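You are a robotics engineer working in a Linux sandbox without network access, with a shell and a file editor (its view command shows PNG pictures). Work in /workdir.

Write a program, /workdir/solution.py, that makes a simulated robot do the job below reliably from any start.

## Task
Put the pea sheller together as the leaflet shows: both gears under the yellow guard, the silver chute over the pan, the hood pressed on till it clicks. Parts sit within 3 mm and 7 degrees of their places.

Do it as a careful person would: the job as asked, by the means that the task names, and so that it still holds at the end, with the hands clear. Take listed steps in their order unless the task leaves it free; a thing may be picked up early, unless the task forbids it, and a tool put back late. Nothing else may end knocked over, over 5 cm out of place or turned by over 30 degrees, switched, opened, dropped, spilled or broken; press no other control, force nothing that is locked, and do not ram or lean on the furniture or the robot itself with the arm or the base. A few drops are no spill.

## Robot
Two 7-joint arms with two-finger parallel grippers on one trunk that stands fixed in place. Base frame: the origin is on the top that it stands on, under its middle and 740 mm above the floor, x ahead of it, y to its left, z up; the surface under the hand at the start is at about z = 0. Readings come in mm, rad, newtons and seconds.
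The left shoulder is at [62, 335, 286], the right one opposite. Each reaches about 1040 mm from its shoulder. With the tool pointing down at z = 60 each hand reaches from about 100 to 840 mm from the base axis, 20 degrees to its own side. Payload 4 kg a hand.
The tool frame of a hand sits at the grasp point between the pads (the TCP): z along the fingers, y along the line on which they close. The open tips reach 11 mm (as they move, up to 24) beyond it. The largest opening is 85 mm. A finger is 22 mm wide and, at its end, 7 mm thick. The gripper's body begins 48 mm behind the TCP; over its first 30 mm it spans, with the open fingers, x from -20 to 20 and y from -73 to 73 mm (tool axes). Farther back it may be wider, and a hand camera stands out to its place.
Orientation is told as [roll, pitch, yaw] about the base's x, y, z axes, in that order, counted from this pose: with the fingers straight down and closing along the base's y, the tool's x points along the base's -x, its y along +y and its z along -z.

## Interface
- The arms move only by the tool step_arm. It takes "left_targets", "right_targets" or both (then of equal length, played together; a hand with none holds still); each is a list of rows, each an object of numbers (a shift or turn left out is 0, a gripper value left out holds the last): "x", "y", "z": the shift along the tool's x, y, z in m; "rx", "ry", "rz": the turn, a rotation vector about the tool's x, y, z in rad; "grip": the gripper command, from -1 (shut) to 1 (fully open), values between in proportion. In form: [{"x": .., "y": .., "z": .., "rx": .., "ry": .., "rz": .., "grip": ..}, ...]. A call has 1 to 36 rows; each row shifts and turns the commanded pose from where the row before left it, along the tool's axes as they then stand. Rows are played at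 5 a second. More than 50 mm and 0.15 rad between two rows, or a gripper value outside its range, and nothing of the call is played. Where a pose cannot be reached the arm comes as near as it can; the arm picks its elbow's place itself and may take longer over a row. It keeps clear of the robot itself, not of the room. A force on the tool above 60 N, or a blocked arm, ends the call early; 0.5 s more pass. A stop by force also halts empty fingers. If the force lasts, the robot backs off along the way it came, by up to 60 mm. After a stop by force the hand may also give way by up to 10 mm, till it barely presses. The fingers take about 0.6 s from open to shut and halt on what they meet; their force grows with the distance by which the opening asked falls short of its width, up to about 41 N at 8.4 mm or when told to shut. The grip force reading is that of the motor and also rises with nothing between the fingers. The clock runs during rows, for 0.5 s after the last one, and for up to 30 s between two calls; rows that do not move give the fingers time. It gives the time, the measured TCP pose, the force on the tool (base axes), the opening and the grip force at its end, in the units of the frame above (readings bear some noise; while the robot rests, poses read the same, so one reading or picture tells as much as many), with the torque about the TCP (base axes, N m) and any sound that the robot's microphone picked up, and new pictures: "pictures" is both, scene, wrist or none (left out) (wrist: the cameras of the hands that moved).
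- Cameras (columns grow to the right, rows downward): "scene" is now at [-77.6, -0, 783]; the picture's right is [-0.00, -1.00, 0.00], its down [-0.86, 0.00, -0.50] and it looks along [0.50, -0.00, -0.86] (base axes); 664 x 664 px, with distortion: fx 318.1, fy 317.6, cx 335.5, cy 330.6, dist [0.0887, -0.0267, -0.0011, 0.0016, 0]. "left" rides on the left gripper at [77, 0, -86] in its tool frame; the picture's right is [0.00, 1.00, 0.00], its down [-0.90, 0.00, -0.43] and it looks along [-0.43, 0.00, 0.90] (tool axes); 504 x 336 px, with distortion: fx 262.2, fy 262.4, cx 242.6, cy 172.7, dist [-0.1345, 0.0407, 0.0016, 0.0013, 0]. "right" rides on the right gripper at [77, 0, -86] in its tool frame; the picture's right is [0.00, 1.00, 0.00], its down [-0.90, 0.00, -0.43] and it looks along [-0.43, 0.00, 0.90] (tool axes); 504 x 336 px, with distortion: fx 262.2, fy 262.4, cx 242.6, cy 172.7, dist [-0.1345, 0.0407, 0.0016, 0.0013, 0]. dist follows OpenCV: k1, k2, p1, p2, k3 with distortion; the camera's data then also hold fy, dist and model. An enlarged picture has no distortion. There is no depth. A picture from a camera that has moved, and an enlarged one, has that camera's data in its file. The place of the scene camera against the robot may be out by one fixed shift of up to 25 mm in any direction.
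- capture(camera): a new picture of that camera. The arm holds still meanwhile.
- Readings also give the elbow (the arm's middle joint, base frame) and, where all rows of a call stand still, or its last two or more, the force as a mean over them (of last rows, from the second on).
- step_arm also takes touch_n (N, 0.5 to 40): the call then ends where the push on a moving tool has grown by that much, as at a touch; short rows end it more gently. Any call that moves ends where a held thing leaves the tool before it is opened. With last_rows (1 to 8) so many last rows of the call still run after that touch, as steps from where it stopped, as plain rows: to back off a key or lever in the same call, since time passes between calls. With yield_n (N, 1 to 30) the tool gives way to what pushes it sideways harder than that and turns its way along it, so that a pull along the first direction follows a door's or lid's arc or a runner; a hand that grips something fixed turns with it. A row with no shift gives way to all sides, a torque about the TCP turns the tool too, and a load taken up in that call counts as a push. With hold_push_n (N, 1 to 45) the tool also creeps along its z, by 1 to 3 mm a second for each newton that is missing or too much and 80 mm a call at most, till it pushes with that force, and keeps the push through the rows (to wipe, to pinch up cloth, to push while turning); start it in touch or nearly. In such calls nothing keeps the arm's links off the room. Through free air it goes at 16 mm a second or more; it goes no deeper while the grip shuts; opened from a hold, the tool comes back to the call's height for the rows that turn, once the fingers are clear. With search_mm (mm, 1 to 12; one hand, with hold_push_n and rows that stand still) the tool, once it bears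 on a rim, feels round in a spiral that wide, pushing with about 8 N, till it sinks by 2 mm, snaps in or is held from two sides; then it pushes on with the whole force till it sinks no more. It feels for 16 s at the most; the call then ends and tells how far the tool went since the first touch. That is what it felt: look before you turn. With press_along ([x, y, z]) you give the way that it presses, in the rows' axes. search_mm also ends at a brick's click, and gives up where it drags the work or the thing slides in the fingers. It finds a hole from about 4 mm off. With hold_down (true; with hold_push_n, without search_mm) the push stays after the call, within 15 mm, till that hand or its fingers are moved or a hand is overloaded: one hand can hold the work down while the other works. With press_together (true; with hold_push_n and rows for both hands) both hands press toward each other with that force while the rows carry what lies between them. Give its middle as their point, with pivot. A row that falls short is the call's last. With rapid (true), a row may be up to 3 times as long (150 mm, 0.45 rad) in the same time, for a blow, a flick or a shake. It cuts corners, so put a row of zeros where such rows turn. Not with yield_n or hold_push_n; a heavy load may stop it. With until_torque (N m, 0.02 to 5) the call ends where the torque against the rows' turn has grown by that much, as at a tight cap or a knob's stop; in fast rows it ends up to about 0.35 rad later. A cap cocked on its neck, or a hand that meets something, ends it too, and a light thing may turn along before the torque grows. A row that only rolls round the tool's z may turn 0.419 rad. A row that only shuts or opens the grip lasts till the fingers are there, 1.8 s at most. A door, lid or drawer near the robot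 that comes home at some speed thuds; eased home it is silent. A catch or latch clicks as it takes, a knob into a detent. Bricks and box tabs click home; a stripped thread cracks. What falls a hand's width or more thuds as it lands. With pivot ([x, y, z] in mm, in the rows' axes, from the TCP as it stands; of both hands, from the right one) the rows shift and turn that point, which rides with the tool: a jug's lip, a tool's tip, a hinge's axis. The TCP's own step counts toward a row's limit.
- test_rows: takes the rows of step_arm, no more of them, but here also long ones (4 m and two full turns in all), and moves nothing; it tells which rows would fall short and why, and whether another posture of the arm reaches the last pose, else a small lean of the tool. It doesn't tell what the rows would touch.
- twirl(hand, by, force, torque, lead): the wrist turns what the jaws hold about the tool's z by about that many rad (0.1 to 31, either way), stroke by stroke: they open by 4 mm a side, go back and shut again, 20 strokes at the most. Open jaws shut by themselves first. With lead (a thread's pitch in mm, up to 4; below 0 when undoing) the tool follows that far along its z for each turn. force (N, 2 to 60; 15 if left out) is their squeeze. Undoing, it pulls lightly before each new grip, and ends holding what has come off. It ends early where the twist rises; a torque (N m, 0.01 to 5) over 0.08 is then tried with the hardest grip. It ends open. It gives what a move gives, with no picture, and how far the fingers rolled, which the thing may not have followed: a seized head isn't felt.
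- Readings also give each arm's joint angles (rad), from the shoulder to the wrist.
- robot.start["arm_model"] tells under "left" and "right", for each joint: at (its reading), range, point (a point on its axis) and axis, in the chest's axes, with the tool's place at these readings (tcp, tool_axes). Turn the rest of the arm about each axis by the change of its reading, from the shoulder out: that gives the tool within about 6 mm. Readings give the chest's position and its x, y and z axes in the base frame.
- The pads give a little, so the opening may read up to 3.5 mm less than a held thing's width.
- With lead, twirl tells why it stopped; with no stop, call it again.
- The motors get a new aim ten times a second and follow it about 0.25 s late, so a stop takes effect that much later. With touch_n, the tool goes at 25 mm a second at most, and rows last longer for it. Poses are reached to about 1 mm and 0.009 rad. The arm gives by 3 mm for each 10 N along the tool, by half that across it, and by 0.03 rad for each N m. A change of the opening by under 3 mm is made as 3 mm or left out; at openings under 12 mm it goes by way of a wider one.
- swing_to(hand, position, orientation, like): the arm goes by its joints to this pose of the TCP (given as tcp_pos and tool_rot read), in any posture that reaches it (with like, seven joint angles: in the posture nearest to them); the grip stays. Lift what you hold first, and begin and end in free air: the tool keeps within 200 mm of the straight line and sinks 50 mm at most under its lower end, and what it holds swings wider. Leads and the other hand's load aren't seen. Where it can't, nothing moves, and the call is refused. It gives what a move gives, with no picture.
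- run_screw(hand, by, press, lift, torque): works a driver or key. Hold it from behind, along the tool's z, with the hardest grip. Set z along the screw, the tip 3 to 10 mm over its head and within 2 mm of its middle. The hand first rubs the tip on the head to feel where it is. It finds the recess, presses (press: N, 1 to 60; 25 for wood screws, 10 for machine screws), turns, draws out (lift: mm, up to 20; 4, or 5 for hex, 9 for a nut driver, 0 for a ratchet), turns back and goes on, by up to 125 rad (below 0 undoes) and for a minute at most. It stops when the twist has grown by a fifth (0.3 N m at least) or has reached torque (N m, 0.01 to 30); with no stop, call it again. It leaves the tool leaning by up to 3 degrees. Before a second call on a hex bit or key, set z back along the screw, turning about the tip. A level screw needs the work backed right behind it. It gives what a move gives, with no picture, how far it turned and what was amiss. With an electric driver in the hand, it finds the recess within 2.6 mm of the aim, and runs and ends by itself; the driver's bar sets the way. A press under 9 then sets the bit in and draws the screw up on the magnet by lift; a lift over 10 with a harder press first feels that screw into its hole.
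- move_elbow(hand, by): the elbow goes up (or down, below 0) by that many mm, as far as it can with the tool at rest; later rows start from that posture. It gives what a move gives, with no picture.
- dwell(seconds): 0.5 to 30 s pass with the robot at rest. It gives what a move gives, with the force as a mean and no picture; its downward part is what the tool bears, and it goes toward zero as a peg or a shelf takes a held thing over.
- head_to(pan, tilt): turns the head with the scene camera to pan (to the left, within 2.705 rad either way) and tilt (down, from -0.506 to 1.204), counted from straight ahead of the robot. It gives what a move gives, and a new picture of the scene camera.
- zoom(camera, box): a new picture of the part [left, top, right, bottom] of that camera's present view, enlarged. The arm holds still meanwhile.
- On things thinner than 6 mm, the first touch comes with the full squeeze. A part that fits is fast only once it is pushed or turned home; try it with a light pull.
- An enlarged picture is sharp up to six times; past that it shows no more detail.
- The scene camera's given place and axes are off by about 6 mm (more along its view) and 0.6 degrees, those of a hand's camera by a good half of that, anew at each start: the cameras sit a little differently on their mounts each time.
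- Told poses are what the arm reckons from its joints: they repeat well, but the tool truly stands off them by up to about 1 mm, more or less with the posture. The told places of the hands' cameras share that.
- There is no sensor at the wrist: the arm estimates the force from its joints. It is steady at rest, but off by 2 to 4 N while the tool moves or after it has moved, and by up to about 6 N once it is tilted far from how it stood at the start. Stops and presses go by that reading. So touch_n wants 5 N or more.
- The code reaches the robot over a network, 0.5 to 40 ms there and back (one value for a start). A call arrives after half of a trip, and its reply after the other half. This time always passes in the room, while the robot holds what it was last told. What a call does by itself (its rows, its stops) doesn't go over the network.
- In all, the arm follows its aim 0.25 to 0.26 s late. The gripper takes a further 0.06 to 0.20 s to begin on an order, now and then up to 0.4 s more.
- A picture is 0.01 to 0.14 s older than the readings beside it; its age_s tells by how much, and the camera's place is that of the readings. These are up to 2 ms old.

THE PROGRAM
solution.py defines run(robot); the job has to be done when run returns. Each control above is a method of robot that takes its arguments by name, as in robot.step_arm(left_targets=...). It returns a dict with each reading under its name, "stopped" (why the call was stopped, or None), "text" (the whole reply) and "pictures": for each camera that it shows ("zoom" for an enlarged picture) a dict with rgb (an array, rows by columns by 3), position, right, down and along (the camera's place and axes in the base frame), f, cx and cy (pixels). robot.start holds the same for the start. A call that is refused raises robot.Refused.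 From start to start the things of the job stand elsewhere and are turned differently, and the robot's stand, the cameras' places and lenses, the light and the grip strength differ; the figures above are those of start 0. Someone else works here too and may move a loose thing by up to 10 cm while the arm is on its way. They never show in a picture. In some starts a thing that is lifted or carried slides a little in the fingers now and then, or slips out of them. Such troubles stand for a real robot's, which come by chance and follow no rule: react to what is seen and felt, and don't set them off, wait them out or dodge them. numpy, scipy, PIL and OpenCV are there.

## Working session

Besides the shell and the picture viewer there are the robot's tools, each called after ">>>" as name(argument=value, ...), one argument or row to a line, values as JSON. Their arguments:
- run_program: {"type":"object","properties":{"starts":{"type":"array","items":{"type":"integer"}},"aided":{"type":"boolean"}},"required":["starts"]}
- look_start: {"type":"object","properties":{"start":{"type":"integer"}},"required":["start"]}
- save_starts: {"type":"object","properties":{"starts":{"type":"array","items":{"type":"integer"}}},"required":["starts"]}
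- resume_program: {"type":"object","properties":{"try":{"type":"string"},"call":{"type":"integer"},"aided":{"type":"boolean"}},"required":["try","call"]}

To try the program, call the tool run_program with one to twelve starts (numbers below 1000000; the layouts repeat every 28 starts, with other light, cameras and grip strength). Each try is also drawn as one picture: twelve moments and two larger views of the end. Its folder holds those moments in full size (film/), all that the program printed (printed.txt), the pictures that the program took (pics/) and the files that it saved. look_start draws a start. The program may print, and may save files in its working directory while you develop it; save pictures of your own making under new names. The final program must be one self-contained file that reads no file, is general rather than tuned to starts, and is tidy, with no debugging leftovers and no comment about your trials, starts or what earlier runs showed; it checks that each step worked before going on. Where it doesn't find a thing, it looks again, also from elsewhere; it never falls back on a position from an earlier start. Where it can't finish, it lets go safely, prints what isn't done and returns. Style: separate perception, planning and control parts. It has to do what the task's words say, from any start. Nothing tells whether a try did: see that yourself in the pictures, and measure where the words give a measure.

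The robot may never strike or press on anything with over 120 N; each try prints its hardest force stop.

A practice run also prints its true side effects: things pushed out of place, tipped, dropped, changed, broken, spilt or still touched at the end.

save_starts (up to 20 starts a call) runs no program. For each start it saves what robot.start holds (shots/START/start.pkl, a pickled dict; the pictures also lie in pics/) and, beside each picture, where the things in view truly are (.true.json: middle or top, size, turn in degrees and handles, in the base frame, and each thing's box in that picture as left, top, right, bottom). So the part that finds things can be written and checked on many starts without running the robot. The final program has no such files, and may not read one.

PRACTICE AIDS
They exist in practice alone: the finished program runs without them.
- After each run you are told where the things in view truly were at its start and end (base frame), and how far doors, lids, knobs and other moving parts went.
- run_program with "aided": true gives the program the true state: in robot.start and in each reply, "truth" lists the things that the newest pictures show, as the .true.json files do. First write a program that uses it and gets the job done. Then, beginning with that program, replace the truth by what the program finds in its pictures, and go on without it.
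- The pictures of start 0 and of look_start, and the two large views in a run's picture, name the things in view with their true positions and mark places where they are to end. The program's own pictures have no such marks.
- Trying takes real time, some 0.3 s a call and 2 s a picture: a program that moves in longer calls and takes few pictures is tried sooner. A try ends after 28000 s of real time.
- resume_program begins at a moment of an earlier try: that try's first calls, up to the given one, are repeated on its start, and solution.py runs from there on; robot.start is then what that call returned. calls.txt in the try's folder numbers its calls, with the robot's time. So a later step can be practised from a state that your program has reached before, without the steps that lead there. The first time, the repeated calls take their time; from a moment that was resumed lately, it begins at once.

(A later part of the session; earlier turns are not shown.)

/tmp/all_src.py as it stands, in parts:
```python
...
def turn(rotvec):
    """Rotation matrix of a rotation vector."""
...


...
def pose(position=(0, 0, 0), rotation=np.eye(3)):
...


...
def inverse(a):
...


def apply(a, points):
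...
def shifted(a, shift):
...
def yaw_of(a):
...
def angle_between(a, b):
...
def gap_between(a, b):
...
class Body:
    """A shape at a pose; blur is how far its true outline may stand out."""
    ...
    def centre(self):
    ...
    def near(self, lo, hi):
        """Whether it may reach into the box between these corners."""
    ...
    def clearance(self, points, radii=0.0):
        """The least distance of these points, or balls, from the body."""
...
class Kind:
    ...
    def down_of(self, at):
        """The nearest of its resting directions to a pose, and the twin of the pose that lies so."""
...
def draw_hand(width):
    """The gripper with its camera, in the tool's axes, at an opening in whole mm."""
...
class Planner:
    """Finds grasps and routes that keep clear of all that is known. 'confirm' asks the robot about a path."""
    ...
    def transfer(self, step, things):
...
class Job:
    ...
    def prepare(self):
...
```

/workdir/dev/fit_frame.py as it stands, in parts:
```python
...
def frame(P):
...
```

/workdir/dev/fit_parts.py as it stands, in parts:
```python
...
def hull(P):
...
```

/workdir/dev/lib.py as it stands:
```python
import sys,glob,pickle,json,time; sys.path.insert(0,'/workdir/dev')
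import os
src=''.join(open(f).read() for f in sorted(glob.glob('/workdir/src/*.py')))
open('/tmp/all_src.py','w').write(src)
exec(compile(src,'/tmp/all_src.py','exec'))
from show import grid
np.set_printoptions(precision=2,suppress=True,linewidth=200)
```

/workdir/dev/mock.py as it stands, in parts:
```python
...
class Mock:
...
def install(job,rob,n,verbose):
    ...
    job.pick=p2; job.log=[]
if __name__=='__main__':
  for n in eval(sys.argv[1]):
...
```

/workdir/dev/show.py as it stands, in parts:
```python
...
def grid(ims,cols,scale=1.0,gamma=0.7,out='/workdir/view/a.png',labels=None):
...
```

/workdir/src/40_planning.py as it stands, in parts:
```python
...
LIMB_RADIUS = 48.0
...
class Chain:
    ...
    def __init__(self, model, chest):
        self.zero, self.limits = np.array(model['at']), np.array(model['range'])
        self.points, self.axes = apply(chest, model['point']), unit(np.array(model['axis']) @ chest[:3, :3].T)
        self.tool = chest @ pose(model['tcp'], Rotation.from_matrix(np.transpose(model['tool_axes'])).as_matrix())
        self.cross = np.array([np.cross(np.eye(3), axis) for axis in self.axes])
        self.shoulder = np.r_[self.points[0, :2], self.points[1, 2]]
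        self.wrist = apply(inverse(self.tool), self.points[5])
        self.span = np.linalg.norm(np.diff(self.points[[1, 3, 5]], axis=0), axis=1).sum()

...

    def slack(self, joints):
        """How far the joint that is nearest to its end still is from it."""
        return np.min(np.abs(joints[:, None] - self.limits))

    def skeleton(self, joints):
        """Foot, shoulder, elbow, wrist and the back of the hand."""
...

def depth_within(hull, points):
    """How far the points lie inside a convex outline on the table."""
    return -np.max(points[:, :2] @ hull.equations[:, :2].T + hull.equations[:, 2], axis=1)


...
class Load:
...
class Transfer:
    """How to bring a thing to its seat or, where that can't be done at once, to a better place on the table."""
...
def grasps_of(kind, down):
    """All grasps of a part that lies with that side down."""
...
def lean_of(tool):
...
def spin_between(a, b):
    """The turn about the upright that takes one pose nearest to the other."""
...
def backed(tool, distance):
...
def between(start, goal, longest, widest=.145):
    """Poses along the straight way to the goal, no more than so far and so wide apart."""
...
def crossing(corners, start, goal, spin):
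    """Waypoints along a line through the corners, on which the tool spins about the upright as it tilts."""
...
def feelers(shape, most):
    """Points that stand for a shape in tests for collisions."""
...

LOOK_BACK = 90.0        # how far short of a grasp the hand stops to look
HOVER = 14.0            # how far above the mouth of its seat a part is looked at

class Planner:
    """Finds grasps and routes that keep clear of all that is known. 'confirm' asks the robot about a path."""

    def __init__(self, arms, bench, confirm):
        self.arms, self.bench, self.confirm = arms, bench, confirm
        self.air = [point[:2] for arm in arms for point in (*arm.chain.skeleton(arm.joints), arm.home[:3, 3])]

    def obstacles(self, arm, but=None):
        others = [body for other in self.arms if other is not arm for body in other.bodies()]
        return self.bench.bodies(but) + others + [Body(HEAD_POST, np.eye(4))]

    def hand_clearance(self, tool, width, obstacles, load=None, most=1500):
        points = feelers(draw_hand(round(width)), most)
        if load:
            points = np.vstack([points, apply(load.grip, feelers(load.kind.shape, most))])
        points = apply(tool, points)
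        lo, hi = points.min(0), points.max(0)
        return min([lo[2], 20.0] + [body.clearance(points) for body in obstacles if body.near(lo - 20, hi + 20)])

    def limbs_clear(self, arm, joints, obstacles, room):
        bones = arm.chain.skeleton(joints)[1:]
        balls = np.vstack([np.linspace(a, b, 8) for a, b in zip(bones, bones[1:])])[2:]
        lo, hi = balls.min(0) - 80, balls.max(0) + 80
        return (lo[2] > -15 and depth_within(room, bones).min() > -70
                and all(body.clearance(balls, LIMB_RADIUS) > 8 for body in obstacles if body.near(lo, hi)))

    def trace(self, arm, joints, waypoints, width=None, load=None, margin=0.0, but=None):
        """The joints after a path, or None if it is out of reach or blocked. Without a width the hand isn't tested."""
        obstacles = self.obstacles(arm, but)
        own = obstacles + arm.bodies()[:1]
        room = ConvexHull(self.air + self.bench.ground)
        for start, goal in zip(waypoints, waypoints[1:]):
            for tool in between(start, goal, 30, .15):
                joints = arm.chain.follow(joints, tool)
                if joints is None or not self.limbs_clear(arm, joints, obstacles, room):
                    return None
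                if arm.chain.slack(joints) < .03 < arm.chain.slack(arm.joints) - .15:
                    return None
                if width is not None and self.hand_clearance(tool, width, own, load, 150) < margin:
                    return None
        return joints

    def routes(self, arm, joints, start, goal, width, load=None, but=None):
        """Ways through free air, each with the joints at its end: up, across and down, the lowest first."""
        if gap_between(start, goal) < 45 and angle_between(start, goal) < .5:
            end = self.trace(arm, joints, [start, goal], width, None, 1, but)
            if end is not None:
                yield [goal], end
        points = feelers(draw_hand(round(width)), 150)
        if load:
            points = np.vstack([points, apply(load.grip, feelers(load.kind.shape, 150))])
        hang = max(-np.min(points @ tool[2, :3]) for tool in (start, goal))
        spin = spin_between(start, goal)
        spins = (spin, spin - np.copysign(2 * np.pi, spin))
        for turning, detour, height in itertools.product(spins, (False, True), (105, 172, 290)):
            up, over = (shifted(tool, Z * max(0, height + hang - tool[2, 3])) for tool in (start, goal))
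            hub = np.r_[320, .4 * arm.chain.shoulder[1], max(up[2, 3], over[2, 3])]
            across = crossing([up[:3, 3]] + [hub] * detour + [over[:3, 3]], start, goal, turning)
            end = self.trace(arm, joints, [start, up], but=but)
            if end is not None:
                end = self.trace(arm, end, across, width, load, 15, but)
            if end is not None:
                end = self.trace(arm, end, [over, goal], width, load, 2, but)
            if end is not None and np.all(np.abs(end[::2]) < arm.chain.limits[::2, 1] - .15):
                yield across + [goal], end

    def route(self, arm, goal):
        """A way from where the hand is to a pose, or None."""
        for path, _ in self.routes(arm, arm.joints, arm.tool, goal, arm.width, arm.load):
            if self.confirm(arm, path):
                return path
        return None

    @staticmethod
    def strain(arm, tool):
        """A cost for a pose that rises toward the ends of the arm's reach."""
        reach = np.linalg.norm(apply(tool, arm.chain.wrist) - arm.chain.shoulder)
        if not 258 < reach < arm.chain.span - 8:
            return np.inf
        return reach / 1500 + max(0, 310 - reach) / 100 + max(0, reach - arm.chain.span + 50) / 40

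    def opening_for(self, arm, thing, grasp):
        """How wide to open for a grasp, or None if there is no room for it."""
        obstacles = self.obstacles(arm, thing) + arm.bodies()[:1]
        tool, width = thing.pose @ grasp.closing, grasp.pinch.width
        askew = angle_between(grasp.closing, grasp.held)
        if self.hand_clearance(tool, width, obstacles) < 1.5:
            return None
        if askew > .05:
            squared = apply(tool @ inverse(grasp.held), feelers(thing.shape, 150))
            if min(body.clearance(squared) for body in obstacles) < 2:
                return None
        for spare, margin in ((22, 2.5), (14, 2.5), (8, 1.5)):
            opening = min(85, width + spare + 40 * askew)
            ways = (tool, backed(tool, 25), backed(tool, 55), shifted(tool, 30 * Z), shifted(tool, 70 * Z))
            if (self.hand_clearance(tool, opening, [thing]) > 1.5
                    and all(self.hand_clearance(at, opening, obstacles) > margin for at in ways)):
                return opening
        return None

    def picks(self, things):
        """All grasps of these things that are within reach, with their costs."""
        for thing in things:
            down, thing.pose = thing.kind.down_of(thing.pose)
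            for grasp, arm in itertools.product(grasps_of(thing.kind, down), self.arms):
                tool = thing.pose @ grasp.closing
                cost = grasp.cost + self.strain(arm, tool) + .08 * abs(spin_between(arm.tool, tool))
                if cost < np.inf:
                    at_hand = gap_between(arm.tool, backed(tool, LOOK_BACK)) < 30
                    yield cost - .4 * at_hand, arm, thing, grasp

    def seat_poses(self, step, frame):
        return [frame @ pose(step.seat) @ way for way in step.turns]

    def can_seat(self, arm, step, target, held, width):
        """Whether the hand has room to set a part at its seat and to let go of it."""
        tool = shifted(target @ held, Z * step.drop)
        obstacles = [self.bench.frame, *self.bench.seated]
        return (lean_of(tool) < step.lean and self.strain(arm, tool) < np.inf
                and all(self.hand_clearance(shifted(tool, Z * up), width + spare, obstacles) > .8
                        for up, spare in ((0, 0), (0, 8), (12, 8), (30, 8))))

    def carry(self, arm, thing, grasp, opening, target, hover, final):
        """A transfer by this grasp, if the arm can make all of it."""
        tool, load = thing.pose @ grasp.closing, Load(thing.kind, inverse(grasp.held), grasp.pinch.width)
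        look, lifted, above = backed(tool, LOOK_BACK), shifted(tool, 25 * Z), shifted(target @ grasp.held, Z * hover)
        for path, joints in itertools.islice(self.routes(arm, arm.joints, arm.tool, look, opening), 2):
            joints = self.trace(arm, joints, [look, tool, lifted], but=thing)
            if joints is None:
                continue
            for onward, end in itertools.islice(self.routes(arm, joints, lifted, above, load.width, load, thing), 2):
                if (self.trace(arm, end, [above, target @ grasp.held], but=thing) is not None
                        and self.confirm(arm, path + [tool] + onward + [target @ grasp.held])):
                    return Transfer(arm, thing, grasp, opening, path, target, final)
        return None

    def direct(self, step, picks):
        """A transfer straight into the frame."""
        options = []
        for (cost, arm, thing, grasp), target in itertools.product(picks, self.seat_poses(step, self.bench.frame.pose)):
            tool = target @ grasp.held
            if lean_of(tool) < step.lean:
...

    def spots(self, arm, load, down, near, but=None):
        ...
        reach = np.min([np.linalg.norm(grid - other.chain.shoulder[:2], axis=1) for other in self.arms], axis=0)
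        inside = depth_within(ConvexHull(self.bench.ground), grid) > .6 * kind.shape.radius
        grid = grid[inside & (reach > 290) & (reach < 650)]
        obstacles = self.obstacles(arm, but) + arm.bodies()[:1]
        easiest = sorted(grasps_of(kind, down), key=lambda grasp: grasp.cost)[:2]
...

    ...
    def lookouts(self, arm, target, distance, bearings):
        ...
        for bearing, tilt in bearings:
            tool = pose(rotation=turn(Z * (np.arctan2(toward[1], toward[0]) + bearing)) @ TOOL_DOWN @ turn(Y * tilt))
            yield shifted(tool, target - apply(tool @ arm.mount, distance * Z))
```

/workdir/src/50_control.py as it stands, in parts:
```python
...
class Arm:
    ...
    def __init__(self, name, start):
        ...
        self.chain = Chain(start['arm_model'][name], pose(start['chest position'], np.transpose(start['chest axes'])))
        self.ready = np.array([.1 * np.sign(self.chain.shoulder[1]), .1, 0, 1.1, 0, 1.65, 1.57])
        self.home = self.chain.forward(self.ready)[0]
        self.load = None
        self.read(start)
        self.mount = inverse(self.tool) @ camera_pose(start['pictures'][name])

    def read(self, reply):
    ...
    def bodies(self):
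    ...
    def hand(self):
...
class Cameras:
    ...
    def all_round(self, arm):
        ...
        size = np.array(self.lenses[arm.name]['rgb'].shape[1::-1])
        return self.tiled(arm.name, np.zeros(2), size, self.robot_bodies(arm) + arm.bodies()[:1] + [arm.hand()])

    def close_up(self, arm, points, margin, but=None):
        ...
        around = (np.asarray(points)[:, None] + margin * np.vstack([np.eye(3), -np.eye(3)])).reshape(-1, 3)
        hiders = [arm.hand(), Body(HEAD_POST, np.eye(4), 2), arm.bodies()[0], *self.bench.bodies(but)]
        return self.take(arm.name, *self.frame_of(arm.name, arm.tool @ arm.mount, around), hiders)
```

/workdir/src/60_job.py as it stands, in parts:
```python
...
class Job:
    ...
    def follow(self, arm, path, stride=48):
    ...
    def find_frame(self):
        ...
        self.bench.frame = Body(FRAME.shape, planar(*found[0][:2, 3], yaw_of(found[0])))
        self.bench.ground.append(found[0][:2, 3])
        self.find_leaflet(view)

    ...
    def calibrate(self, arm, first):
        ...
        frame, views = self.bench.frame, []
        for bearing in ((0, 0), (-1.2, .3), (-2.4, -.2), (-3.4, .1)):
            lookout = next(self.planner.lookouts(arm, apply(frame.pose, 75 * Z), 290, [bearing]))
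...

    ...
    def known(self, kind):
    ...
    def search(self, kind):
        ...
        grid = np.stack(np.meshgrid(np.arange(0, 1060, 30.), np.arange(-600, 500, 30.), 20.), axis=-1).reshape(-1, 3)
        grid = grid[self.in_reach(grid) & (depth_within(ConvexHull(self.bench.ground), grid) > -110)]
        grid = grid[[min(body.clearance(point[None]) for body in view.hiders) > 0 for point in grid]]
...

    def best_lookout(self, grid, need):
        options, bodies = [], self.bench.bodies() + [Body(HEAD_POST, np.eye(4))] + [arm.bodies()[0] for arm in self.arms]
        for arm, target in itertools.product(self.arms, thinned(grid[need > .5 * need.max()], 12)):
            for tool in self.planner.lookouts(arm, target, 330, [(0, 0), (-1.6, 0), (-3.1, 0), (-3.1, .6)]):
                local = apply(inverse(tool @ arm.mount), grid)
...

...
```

```bash
cd /workdir/dev && python - <<'E'
p='../src/40_planning.py'; s=open(p).read()
i=s.index("class Planner:")
s=s[:i]+'''class Planner:
    """Finds grasps and routes that keep clear of all that is known. 'confirm' asks the robot about a path."""

    def __init__(self, arms, bench, confirm):
        self.arms, self.bench, self.confirm = arms, bench, confirm
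        self.air = [point[:2] for arm in arms for joints in (arm.joints, arm.ready)
                    for point in arm.chain.skeleton(joints)]

    def obstacles(self, arm, but=None, parked=True):
        """All that an arm has to keep clear of, with the other arm parked or where it now is."""
        other, = (other for other in self.arms if other is not arm)
        return self.bench.bodies(but) + (other.parked if parked else other.bodies()) + [Body(HEAD_POST, np.eye(4))]

    @staticmethod
    def hand_clearance(tool, width, obstacles, load=None, most=1500):
        points = apply(tool, hand_points(width, load, most))
        lo, hi = points.min(0), points.max(0)
        return min([lo[2], 20.0] + [body.clearance(points) for body in obstacles if body.near(lo - 20, hi + 20)])

    def limbs_clear(self, arm, joints, obstacles):
        bones = arm.chain.skeleton(joints)[1:]
        balls = np.vstack([np.linspace(a, b, 8) for a, b in zip(bones, bones[1:])])[2:]
        lo, hi = balls.min(0) - 80, balls.max(0) + 80
        return (lo[2] > -15 and depth_within(self.air + self.bench.ground, bones).min() > -70
                and all(body.clearance(balls, LIMB_RADIUS) > 8 for body in obstacles if body.near(lo, hi)))

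    def can_hold(self, arm, tool, obstacles):
        """Whether the arm, elbow up, has room to hold its hand at a pose."""
        joints = arm.chain.follow(arm.chain.facing(tool[:3, 3]), tool)
        return joints is not None and self.limbs_clear(arm, joints, obstacles)

    def trace(self, arm, joints, waypoints, obstacles, width=None, load=None, margin=0.0):
        """The joints after a path, or None if it is out of reach or blocked. Without a width the hand isn't tested."""
        for start, goal in zip(waypoints, waypoints[1:]):
            for tool in between(start, goal, 30, .15):
                slack, joints = arm.chain.slack(joints), arm.chain.follow(joints, tool)
                if joints is None or arm.chain.slack(joints) < .03 < slack or not self.limbs_clear(arm, joints, obstacles):
                    return None
                if width is not None and self.hand_clearance(tool, width, obstacles + [arm.foot], load, 150) < margin:
                    return None
        return joints

    def routes(self, arm, joints, start, goal, obstacles, width, load=None):
        """Ways through free air, each with the joints at its end: up, across and down, the lowest first."""
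        if gap_between(start, goal) < 45 and angle_between(start, goal) < .5:
            end = self.trace(arm, joints, [start, goal], obstacles, width, None, 1)
            if end is not None:
                yield [goal], end
        hang = max(-np.min(hand_points(width, load, 150) @ tool[2, :3]) for tool in (start, goal))
        spin = spin_between(start, goal)
        spins = sorted((spin, spin - np.copysign(2 * np.pi, spin)),
                       key=lambda turning: abs(arm.chain.roll_after(joints, turning, goal)) // 2.8 + abs(turning) / 7)
        for turning, detour, height in itertools.product(spins, (False, True), (105, 172, 290)):
            if abs(arm.chain.roll_after(joints, turning, goal)) > 3.9:
                continue
            up, over = (shifted(tool, Z * max(0, height + hang - tool[2, 3])) for tool in (start, goal))
            hub = np.r_[350, .3 * arm.chain.shoulder[1], max(up[2, 3], over[2, 3])]
            across = crossing([up[:3, 3]] + [hub] * detour + [over[:3, 3]], start, goal, turning)
            end = self.trace(arm, joints, [start, up], obstacles)
            if end is not None:
                end = self.trace(arm, end, across, obstacles, width, load, 15)
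            if end is not None:
                end = self.trace(arm, end, [over, goal], obstacles, width, load, 2)
            if end is not None and np.all(np.abs(end[::2]) < arm.chain.limits[::2, 1] - .15):
                yield across + [goal], end

    def route(self, arm, goal):
        """A way from where the hand is to a pose, or None."""
        obstacles = self.obstacles(arm, parked=False)
        for path, _ in self.routes(arm, arm.joints, arm.tool, goal, obstacles, arm.width, arm.load):
            if self.confirm(arm, path):
                return path
        return None

    @staticmethod
    def strain(arm, tool):
        """A cost for a pose that rises toward the ends of the arm's reach."""
        reach = np.linalg.norm(apply(tool, arm.chain.wrist) - arm.chain.shoulder)
        if not 258 < reach < arm.chain.span - 8:
            return np.inf
        return reach / 1500 + max(0, 310 - reach) / 100 + max(0, reach - arm.chain.span + 50) / 40

    def opening_for(self, arm, thing, grasp):
        """How wide to open for a grasp, or None if there is no room for it."""
        obstacles = self.obstacles(arm, thing)
        tool, width = thing.pose @ grasp.closing, grasp.pinch.width
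        if not self.can_hold(arm, tool, obstacles):
            return None
        obstacles.append(arm.foot)
        askew = angle_between(grasp.closing, grasp.held)
        if self.hand_clearance(tool, width, obstacles) < 1.5:
            return None
        if askew > .05:
            squared = apply(tool @ inverse(grasp.held), feelers(thing.shape, 150))
            if min(body.clearance(squared) for body in obstacles) < 2:
                return None
        for spare, margin in ((22, 2.5), (14, 2.5), (8, 1.5)):
            opening = min(85, width + spare + 40 * askew)
            ways = (tool, backed(tool, 25), backed(tool, 55), shifted(tool, 30 * Z), shifted(tool, 70 * Z))
            if (self.hand_clearance(tool, opening, [thing]) > 1.5
                    and all(self.hand_clearance(at, opening, obstacles) > margin for at in ways)):
                return opening
        return None

    def picks(self, things):
        """All grasps of these things that are within reach, with their costs."""
        for thing in things:
            down, thing.pose = thing.kind.down_of(thing.pose)
            for grasp, arm in itertools.product(grasps_of(thing.kind, down), self.arms):
                tool = thing.pose @ grasp.closing
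                cost = grasp.cost + self.strain(arm, tool) + .08 * abs(spin_between(arm.tool, tool))
                if cost < np.inf:
                    at_hand = gap_between(arm.tool, backed(tool, LOOK_BACK)) < 30
                    yield cost - .4 * at_hand, arm, thing, grasp

    def seat_poses(self, step, frame):
        return [frame @ pose(step.seat) @ way for way in step.turns]

    def can_seat(self, arm, step, target, held, width):
        """Whether the hand has room to set a part at its seat and to let go of it."""
        tool = shifted(target @ held, Z * step.drop)
        obstacles = [self.bench.frame, *self.bench.seated]
        return (lean_of(tool) < step.lean and self.strain(arm, tool) < np.inf
                and all(self.hand_clearance(shifted(tool, Z * up), width + spare, obstacles) > .8
                        for up, spare in ((0, 0), (0, 8), (12, 8), (30, 8))))

    def carry(self, arm, thing, grasp, opening, target, hover, final):
        """A transfer by this grasp, if the arm can make all of it."""
        tool, load = thing.pose @ grasp.closing, Load(thing.kind, inverse(grasp.held), grasp.pinch.width)
        look, lifted, end = backed(tool, LOOK_BACK), shifted(tool, 25 * Z), target @ grasp.held
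        above, others = shifted(end, Z * hover), self.obstacles(arm, thing)
        if not self.can_hold(arm, end, others):
            return None
        for path, joints in itertools.islice(self.routes(arm, arm.joints, arm.tool, look, others + [thing], opening), 2):
            joints = self.trace(arm, joints, [look, tool, lifted], others)
            if joints is None:
                continue
            for onward, last in itertools.islice(self.routes(arm, joints, lifted, above, others, load.width, load), 2):
                if (self.trace(arm, last, [above, end], others) is not None
                        and self.confirm(arm, path + [tool] + onward + [end])):
                    return Transfer(arm, thing, grasp, opening, path, target, final)
        return None

'''+s[s.index("    def direct(self"):]
s=s.replace("obstacles = self.obstacles(arm, but) + arm.bodies()[:1]","obstacles = self.obstacles(arm, but) + [arm.foot]")
s=s.replace("inside = depth_within(ConvexHull(self.bench.ground), grid)","inside = depth_within(self.bench.ground, grid)")
s=s.replace("turn(Z * (np.arctan2(toward[1], toward[0]) + bearing))","turn(Z * (np.arctan2(toward[1], toward[0]) + bearing * arm.chain.side))")
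s=s.replace('''def depth_within(hull, points):
    """How far the points lie inside a convex outline on the table."""
    return -np.max(points[:, :2] @ hull.equations[:, :2].T + hull.equations[:, 2], axis=1)
''','''def depth_within(corners, points):
    """How far the points lie inside the convex outline of these corners on the table."""
    sides = ConvexHull(corners).equations
    return -np.max(points[:, :2] @ sides[:, :2].T + sides[:, 2], axis=1)
''')
s=s.replace('''LOOK_BACK = 90.0''','''def hand_points(width, load, most):
    points = feelers(draw_hand(round(width)), most)
    return np.vstack([points, apply(load.grip, feelers(load.kind.shape, most))]) if load else points


LOOK_BACK = 90.0''')
s=s.replace('''    def slack(self''','''    def bearing(self, point):
        """The angle from straight ahead at which a point lies from the shoulder, toward the other arm."""
        return -self.side * np.arctan2(*(point - self.shoulder)[1::-1])

    def facing(self, point):
        """A plain posture, elbow up, toward a point."""
        return np.array([self.bearing(point), .6, 0, 1.5, 0, 1, 0])

    def roll_after(self, joints, spin, goal):
        """About where the last joint stands once the hand has gone to a goal, spinning so far about the upright."""
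        swing = self.bearing(apply(goal, self.wrist)) - self.bearing(self.skeleton(joints)[3])
        return joints[6] - swing - self.side * spin

    def slack(self''')
s=s.replace("        self.wrist = apply(","        self.side = np.sign(self.shoulder[1])\n        self.wrist = apply(")
open(p,'w').write(s)
p='../src/50_control.py'; s=open(p).read()
s=s.replace("np.array([.1 * np.sign(self.chain.shoulder[1]), .1, 0, 1.1, 0, 1.65, 1.57])","np.array([.1, .1, 0, 1.1, 0, 1.65, 1.57])")
s=s.replace("        self.load = None\n        self.read(start)","        self.parked = self.chain.bodies(self.ready, 85, 8)\n        self.foot = self.parked[0]\n        self.load = None\n        self.read(start)")
s=s.replace("arm.bodies()[:1] + [arm.hand()]","[arm.foot, arm.hand()]").replace("arm.bodies()[0], *","arm.foot, *")
open(p,'w').write(s)
p='../src/60_job.py'; s=open(p).read()
s=s.replace("((0, 0), (-1.2, .3), (-2.4, -.2), (-3.4, .1))","((.5, 0), (1.6, .3), (2.7, -.2), (3.8, .1))").replace("[(0, 0), (-1.6, 0), (-3.1, 0), (-3.1, .6)]","[(.4, 0), (1.6, 0), (3.1, 0), (3.1, .6)]")
s=s.replace("ConvexHull(self.bench.ground)","self.bench.ground").replace("[arm.bodies()[0] for arm in self.arms]","[arm.foot for arm in self.arms]")
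open(p,'w').write(s)
E
cat > mockall.sh <<'E'
export OMP_NUM_THREADS=1 OPENBLAS_NUM_THREADS=1; cd /workdir/dev
(python mock.py "${1:-range(0,28,2)}" > /tmp/a.txt 2>&1 & python mock.py "${2:-range(1,28,2)}" > /tmp/b.txt 2>&1; wait); cat /tmp/a.txt /tmp/b.txt | sort -n -s -k1,1
E
export OMP_NUM_THREADS=1 OPENBLAS_NUM_THREADS=1; timeout 500 python mock.py "[0]" v
```

```text
pea p:r0 79.0 [ 522.   -221.     34.01] [ 0.46  0.6   0.35  1.69 -0.25  0.89  0.69] t 38.800000000000004 cpu 1.914363236
bronz:r0 40.9 [198.  190.   27.2] [ 1.43  0.72  0.22  1.45 -0.17  0.99 -0.22] t 57.900000000000006 cpu 2.314281305
bronz:l0 40.9 [ 215.  -317.    27.2] [ 1.32  1.03 -0.03  0.79  0.03  1.32  0.59] t 83.30000000000001 cpu 2.681134298
crank:r11 48.0 [ 761.93 -159.39   30.13] [0.33 1.   0.09 0.86 0.04 1.11 2.81] t 108.70000000000003 cpu 3.21431237
nylon:l0 40.9 [443. 103.  39.] [ 0.54  0.53  0.02  1.78 -0.01  0.84  0.96] t 132.30000000000004 cpu 3.61700746
nylon:l0 40.9 [ 217. -200.   39.] [ 1.16  0.75 -0.22  1.36  0.17  1.05  0.93] t 151.20000000000002 cpu 3.964478569
plain:r22* 48.0 [728.68  30.28  34.37] [ 0.42  1.07  0.28  0.79 -0.63  1.16  1.26] t 175.2 cpu 8.400435219
plain:l0 48.0 [665.  97.  29.] [ 0.38  0.97  0.05  0.9  -0.04  1.27  1.23] t 195.8 cpu 8.692375305
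press:l0 40.9 [282.    46.    33.45] [ 0.53  0.44 -0.49  2.05  0.31  0.72  2.53] t 215.30000000000004 cpu 9.149078743
press:r11 26.9 [ 403.92 -183.42   35.11] [ 0.46  0.52  0.27  1.86 -0.31  0.96  2.68] t 247.00000000000003 cpu 9.943183682
hull :r0 78.0 [278.   -45.    27.23] [ 1.3   0.43  0.51  2.09 -0.32  0.7   1.06] t 265.3 cpu 10.242008064
feed :l0 78.0 [309.   134.    36.23] [ 0.7   0.31  0.05  2.19 -0.02  0.65  1.09] t 293.8999999999999 cpu 10.609891949
gear :l0 63.7 [ 129.   -202.     73.84] [ 1.13  0.73 -0.56  1.38  0.4   1.14  1.9 ] t 324.59999999999985 cpu 11.041643012
hood:l44s0.2 40.10000000000005 [910.94  81.18  43.11] [ 0.11  1.04 -0.13  1.12 -0.59  0.32  0.91] t 348.89999999999975 cpu 12.090539676
0 sim 391 cpu 11 calls 183 tests 60 sw 2 pea p:r0 bronz:r0 bronz:l0 crank:r11 nylon:l0 nylon:l0 plain:r22* plain:l0 press:l0 press:r11 hull :r0 feed :l0 gear :l0 hood:l44s0.2 |
```

```bash
cd /workdir/dev && time sh mockall.sh
```

```text
0 sim 391 cpu 12 calls 183 tests 60 sw 2 pea p:r0 bronz:r0 bronz:l0 crank:r11 nylon:l0 nylon:l0 plain:r22* plain:l0 press:l0 press:r11 hull :r0 feed :l0 gear :l0 hood:l44s0.2 |
  File "/workdir/dev/mock.py", line 64, in <module>
    try: lib.run(rob)
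         ~~~~~~~^^^^^
  File "/tmp/all_src.py", line 1887, in run
    job.park(arm)
    ~~~~~~~~^^^^^
  File "/tmp/all_src.py", line 1546, in park
    self.go(arm, arm.home)
    ~~~~~~~^^^^^^^^^^^^^^^
  File "/tmp/all_src.py", line 1536, in go
    raise Setback(f'the {arm.name} hand has no clear way')
lib.Setback: the left hand has no clear way

  File "/workdir/dev/mock.py", line 64, in <module>
    try: lib.run(rob)
         ~~~~~~~^^^^^
  File "/tmp/all_src.py", line 1887, in run
    job.park(arm)
    ~~~~~~~~^^^^^
  File "/tmp/all_src.py", line 1546, in park
    self.go(arm, arm.home)
    ~~~~~~~^^^^^^^^^^^^^^^
  File "/tmp/all_src.py", line 1536, in go
    raise Setback(f'the {arm.name} hand has no clear way')
lib.Setback: the left hand has no clear way

1 sim 361 cpu 8 calls 170 tests 58 sw 3 pea p:l0 bronz:r0 bronz:r11 crank:r3 nylon:r0 nylon:r0 plain:r11p1 press:l0 press:l0 hull :r0 feed :l0 gear :r0 hood:r33p1 |
2 sim 383 cpu 7 calls 174 tests 60 sw 3 pea p:l0 bronz:r0 bronz:r0 crank:r11 nylon:r0 nylon:l0 plain:r0 press:l0 press:l0 hull :l0 feed :r0 gear :r0 hood:l33s0.2 |
3 sim 416 cpu 8 calls 191 tests 63 sw 4 pea p:r0 bronz:r0 bronz:l0 crank:r22* crank:r4 nylon:l0 nylon:l0 plain:l22*s0.2 plain:l0 press:l0 press:r0 hull :r0 feed :l0 gear :r0 hood:l44 |
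4 sim 79 cpu 25 calls 32 tests 16 sw 1 pea p:r0 bronz:r0 | Setback: there is no way to take the bronze bearing. Not finished: the bronze bearing could not be set.
5 sim 383 cpu 10 calls 183 tests 62 sw 3 pea p:r0 bronz:r0 bronz:l0 crank:r22* crank:r4 nylon:l0 nylon:l0 plain:l11 press:r0 press:l0 hull :r0 feed :r0 gear :l0 hood:r44 |
6 sim 172 cpu 48 calls 79 tests 31 sw 0 pea p:r0 bronz:r0 bronz:l11 crank:r11 nylon:l0 nylon:l0 | Setback: there is no way to take the plain roller. Not finished: the plain roller could not be set.
7 sim 40 cpu 10 calls 12 tests 12 sw 1  | Setback: there is no way to take the pea pan. Not finished: the pea pan could not be set.
8 sim 422 cpu 12 calls 185 tests 60 sw 4 pea p:r11 bronz:r0 bronz:l0 crank:r22* crank:r4 nylon:l0 nylon:l0 plain:l11 press:r0 press:r0 hull :r0 feed :l0 gear :r0 hood:l44 |
9 sim 383 cpu 22 calls 182 tests 61 sw 3 pea p:l11* pea p:l0 bronz:l0 bronz:r0 crank:r11 nylon:l0 nylon:r0 plain:l22*p1 plain:l0 press:r0 press:r0 hull :l0 feed :l0 gear :r0 hood:l44s0.2 | Setback: the left hand has no clear way. Not finished: the left hand has no clear way. Traceback (most recent call last):
10 sim 339 cpu 66 calls 161 tests 56 sw 1 pea p:r0 bronz:l0 bronz:r0 crank:r3 nylon:r0 nylon:l22*p2 nylon:r0 plain:l0 press:l0 press:l0 hull :r0 feed :r0 gear :l0 | Setback: there is no way to take the hood. Not finished: the hood could not be set.
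11 sim 335 cpu 9 calls 160 tests 55 sw 2 pea p:l0 bronz:r0 bronz:l0 crank:r3 nylon:l0 nylon:l0 plain:l0 press:r0 press:l0 hull :r0 feed :r0 gear :l0 hood:l44 | Setback: the left hand has no clear way. Not finished: the left hand has no clear way. Traceback (most recent call last):
12 sim 197 cpu 11 calls 90 tests 34 sw 2 pea p:r0 bronz:r0 bronz:l0 crank:r22* crank:r4 nylon:r0 nylon:l0 | Setback: there is no way to take the plain roller. Not finished: the plain roller could not be set.
13 sim 354 cpu 9 calls 174 tests 61 sw 2 pea p:r0 bronz:l0 bronz:r0 crank:r11 nylon:l0 nylon:r0 plain:l11 press:l0 press:l0 hull :l0 feed :l0 gear :r0 hood:l33 |
14 sim 369 cpu 16 calls 179 tests 58 sw 1 pea p:r0 bronz:r0 bronz:l0 crank:r22* crank:r4 nylon:r0 nylon:l0 plain:l11 press:l0 press:l0 hull :l0 feed :r0 gear :l0 hood:l33p1 |
15 sim 181 cpu 19 calls 88 tests 33 sw 0 pea p:r0 bronz:r0 bronz:r0 crank:r22* crank:r4 nylon:l0 nylon:r0 | Setback: there is no way to take the plain roller. Not finished: the plain roller could not be set.
16 sim 453 cpu 16 calls 212 tests 67 sw 4 pea p:r0 bronz:r0 bronz:r22* bronz:r0 crank:r22* crank:r4 nylon:r0 nylon:r11*p2 nylon:l0 plain:l44*s0.2 plain:r0 press:r0 press:l0 hull :l0 feed :l0 gear :r0 hood:l0 |
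17 sim 36 cpu 1 calls 9 tests 9 sw 1  | Setback: there is no way to take the pea pan. Not finished: the pea pan could not be set.
18 sim 387 cpu 8 calls 181 tests 62 sw 3 pea p:r0 bronz:l0 bronz:l0 crank:r3 nylon:l0 nylon:l11 plain:r44* plain:r0 press:l0 press:r0 hull :r0 feed :l0 gear :r0 hood:l22p1 |
19 sim 437 cpu 16 calls 213 tests 70 sw 1 pea p:r0 bronz:r0 bronz:l0 crank:r22* crank:r4 nylon:r0 nylon:l0 plain:r33* plain:r0 press:r0 press:l22*p2 press:r0 hull :r0 feed :l22* feed :l0 gear :l0 hood:l0 |
20 sim 114 cpu 25 calls 47 tests 23 sw 2 pea p:l0 bronz:l0 bronz:r0 | Setback: there is no way to take the crank roller. Not finished: the crank roller could not be set.
21 sim 430 cpu 32 calls 202 tests 66 sw 2 pea p:l22* pea p:l0 bronz:r0 bronz:r0 crank:r11 nylon:r0 nylon:r0 plain:l0p2 press:l0 press:l22* press:l0 hull :r0 feed :l0 gear :r0 hood:r66*p1 hood:l0 |
22 sim 370 cpu 9 calls 173 tests 57 sw 1 pea p:r0 bronz:l0 bronz:r0 crank:r11 nylon:l0 nylon:r0 plain:r0 press:l0 press:l0 hull :l0 feed :l0 gear :r11 hood:r44 |
23 sim 389 cpu 15 calls 189 tests 61 sw 1 pea p:r0 bronz:r0 bronz:l0 crank:r22* crank:r4 nylon:l0 nylon:l0 plain:l0 press:r0 press:l0 hull :l11 feed :l0 gear :l22* gear :l0 hood:l33 |
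24 sim 35 cpu 1 calls 8 tests 8 sw 1  | Setback: there is no way to take the pea pan. Not finished: the pea pan could not be set.
25 sim 370 cpu 8 calls 173 tests 60 sw 3 pea p:r0 bronz:l0 bronz:l0 crank:r11 nylon:r0 nylon:r0 plain:r0 press:r0 press:l0 hull :r0 feed :l0 gear :r0 hood:l33 |
26 sim 399 cpu 10 calls 191 tests 63 sw 0 pea p:r0 bronz:r0 bronz:r0 crank:r22* crank:r4 nylon:l0 nylon:l0 plain:r44* plain:l0 press:r0 press:l0 hull :l0 feed :r0 gear :r0 hood:r0 |
27 sim 372 cpu 11 calls 181 tests 59 sw 0 pea p:l0 bronz:r0 bronz:l0 crank:r22* crank:r4 nylon:r0 nylon:r0 plain:r0 press:r0 press:l0 hull :r0 feed :r0 gear :l11 hood:l22 |
real	4m34.916s
user	7m25.252s
sys	0m1.697s
```

```bash
cd /workdir/dev && cat > why.py <<'E'
from mock import *
import collections
def topview(job,extra=()):
    im=np.full((800,800,3),255,np.uint8); f=lambda p:(np.c_[400-p[:,1]*.62,740-p[:,0]*.62]).astype(np.int32)
    for b in job.bench.bodies()+[Body(HEAD_POST,np.eye(4))]+[a.foot for a in job.arms]+list(extra):
        for pr in b.shape.prisms: cv2.polylines(im,[cv2.convexHull(f(apply(b.pose,pr.verts)))],True,(0,0,0) if b not in extra else (255,0,0),1)
        if getattr(b,'kind',None): cv2.putText(im,b.kind.name[:5],tuple(f(b.centre[None])[0].tolist()),0,.5,(0,0,255),1)
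    g=np.array(job.bench.ground); cv2.polylines(im,[cv2.convexHull(f(g))],True,(0,200,0),1)
    return im
if __name__=='__main__':
  ims=[]
  for n,name in eval(sys.argv[1]):
    rob=Mock(n); job=Job(rob); install(job,rob,n,False); job.prepare(); step=[s for s in STEPS if s.kind.name.startswith(name)][0]
    for s in STEPS[:STEPS.index(step)]:
        t=job.known(s.kind)[0]; job.bench.loose.remove(t); t.pose=job.bench.frame.pose@pose(s.seat); job.bench.seated.append(t)
    P=job.planner
    for t in job.known(step.kind):
        C=collections.Counter()
        def spy(nm):
            o=getattr(Planner,nm); st=isinstance(Planner.__dict__[nm],staticmethod)
            def g(*a,**k):
                r=o(*a,**k) if st else o(P,*a,**k)
                if nm=='spots': r=list(itertools.islice(r,12))
                C[nm,a[0].name[0],bool(r)]+=1; return r
            setattr(P,nm,g)
        for nm in('can_seat','opening_for','can_hold','carry','spots'): spy(nm)
        pk=list(P.picks([t])); r=P.transfer(step,[t])
        print(n,name,t.centre,round(yaw_of(t.pose),2),'picks',collections.Counter(p[1].name for p in pk),bool(r),dict(C))
    ims.append(topview(job))
  grid(ims,3,.66,gamma=1)
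E
export OMP_NUM_THREADS=1 OPENBLAS_NUM_THREADS=1; python why.py "[(4,'bronze'),(6,'plain'),(12,'plain'),(15,'plain'),(7,'pea'),(17,'pea'),(24,'pea'),(10,'hood'),(20,'crank')]"
```

```text
4 bronze [501.  62.   7.] -1.29 picks Counter({'left': 66, 'right': 58}) False {('can_seat', 'l', True): 24, ('can_hold', 'l', True): 108, ('opening_for', 'l', False): 156, ('can_seat', 'r', True): 24, ('can_hold', 'r', True): 104, ('opening_for', 'r', False): 140, ('can_seat', 'l', False): 12, ('can_seat', 'r', False): 12, ('can_hold', 'l', False): 48, ('can_hold', 'r', False): 36}
4 bronze [ 326. -145.    7.] 1.59 picks Counter({'left': 68, 'right': 58}) True {('can_seat', 'r', True): 1, ('can_hold', 'r', True): 2, ('opening_for', 'r', True): 1, ('carry', 'r', True): 1}
6 plain [452.95  61.    13.  ] -0.03 picks Counter({'left': 159, 'right': 148}) False {('can_seat', 'l', True): 42, ('can_hold', 'l', True): 162, ('opening_for', 'l', False): 201, ('can_seat', 'r', True): 42, ('can_hold', 'r', True): 158, ('opening_for', 'r', False): 190, ('can_hold', 'l', False): 39, ('can_hold', 'r', False): 32}
12 plain [958.02  13.95  13.  ] 1.88 picks Counter({'left': 2}) False {('can_hold', 'l', False): 2, ('opening_for', 'l', False): 2}
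15 plain [777.05  30.    13.  ] -3.09 picks Counter({'left': 78, 'right': 70}) False {('can_seat', 'l', True): 8, ('can_hold', 'l', True): 56, ('opening_for', 'l', False): 86, ('can_hold', 'l', False): 30, ('can_hold', 'r', True): 44, ('opening_for', 'r', False): 70, ('can_hold', 'r', False): 26}
7 pea [ 459.   -239.     16.95] 0.05 picks Counter({'right': 26, 'left': 14}) False {('can_seat', 'r', True): 4, ('can_hold', 'r', True): 46, ('opening_for', 'r', False): 56, ('can_seat', 'r', False): 40, ('can_seat', 'l', True): 14, ('can_hold', 'l', True): 42, ('opening_for', 'l', False): 42, ('can_seat', 'l', False): 10, ('can_hold', 'r', False): 10}
17 pea [845.   114.    16.95] -2.93 picks Counter() False {}
24 pea [895.   -21.    16.95] 3.04 picks Counter() False {}
10 hood [998.   -75.    15.35] -1.22 picks Counter({'right': 4}) False {('can_seat', 'r', True): 6, ('can_hold', 'r', True): 17, ('opening_for', 'r', True): 11, ('can_hold', 'r', False): 20, ('carry', 'r', False): 23, ('opening_for', 'r', False): 3, ('can_seat', 'r', False): 2, ('spots', 'r', True): 6}
20 crank [ 177.65 -402.82   11.21] -1.64 picks Counter({'left': 38, 'right': 28}) False {('can_seat', 'l', True): 8, ('can_hold', 'l', False): 25, ('opening_for', 'l', False): 46, ('can_hold', 'l', True): 21, ('can_hold', 'r', False): 26, ('opening_for', 'r', False): 27, ('can_hold', 'r', True): 5, ('opening_for', 'r', True): 1, ('spots', 'r', True): 1, ('carry', 'r', False): 3}
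```

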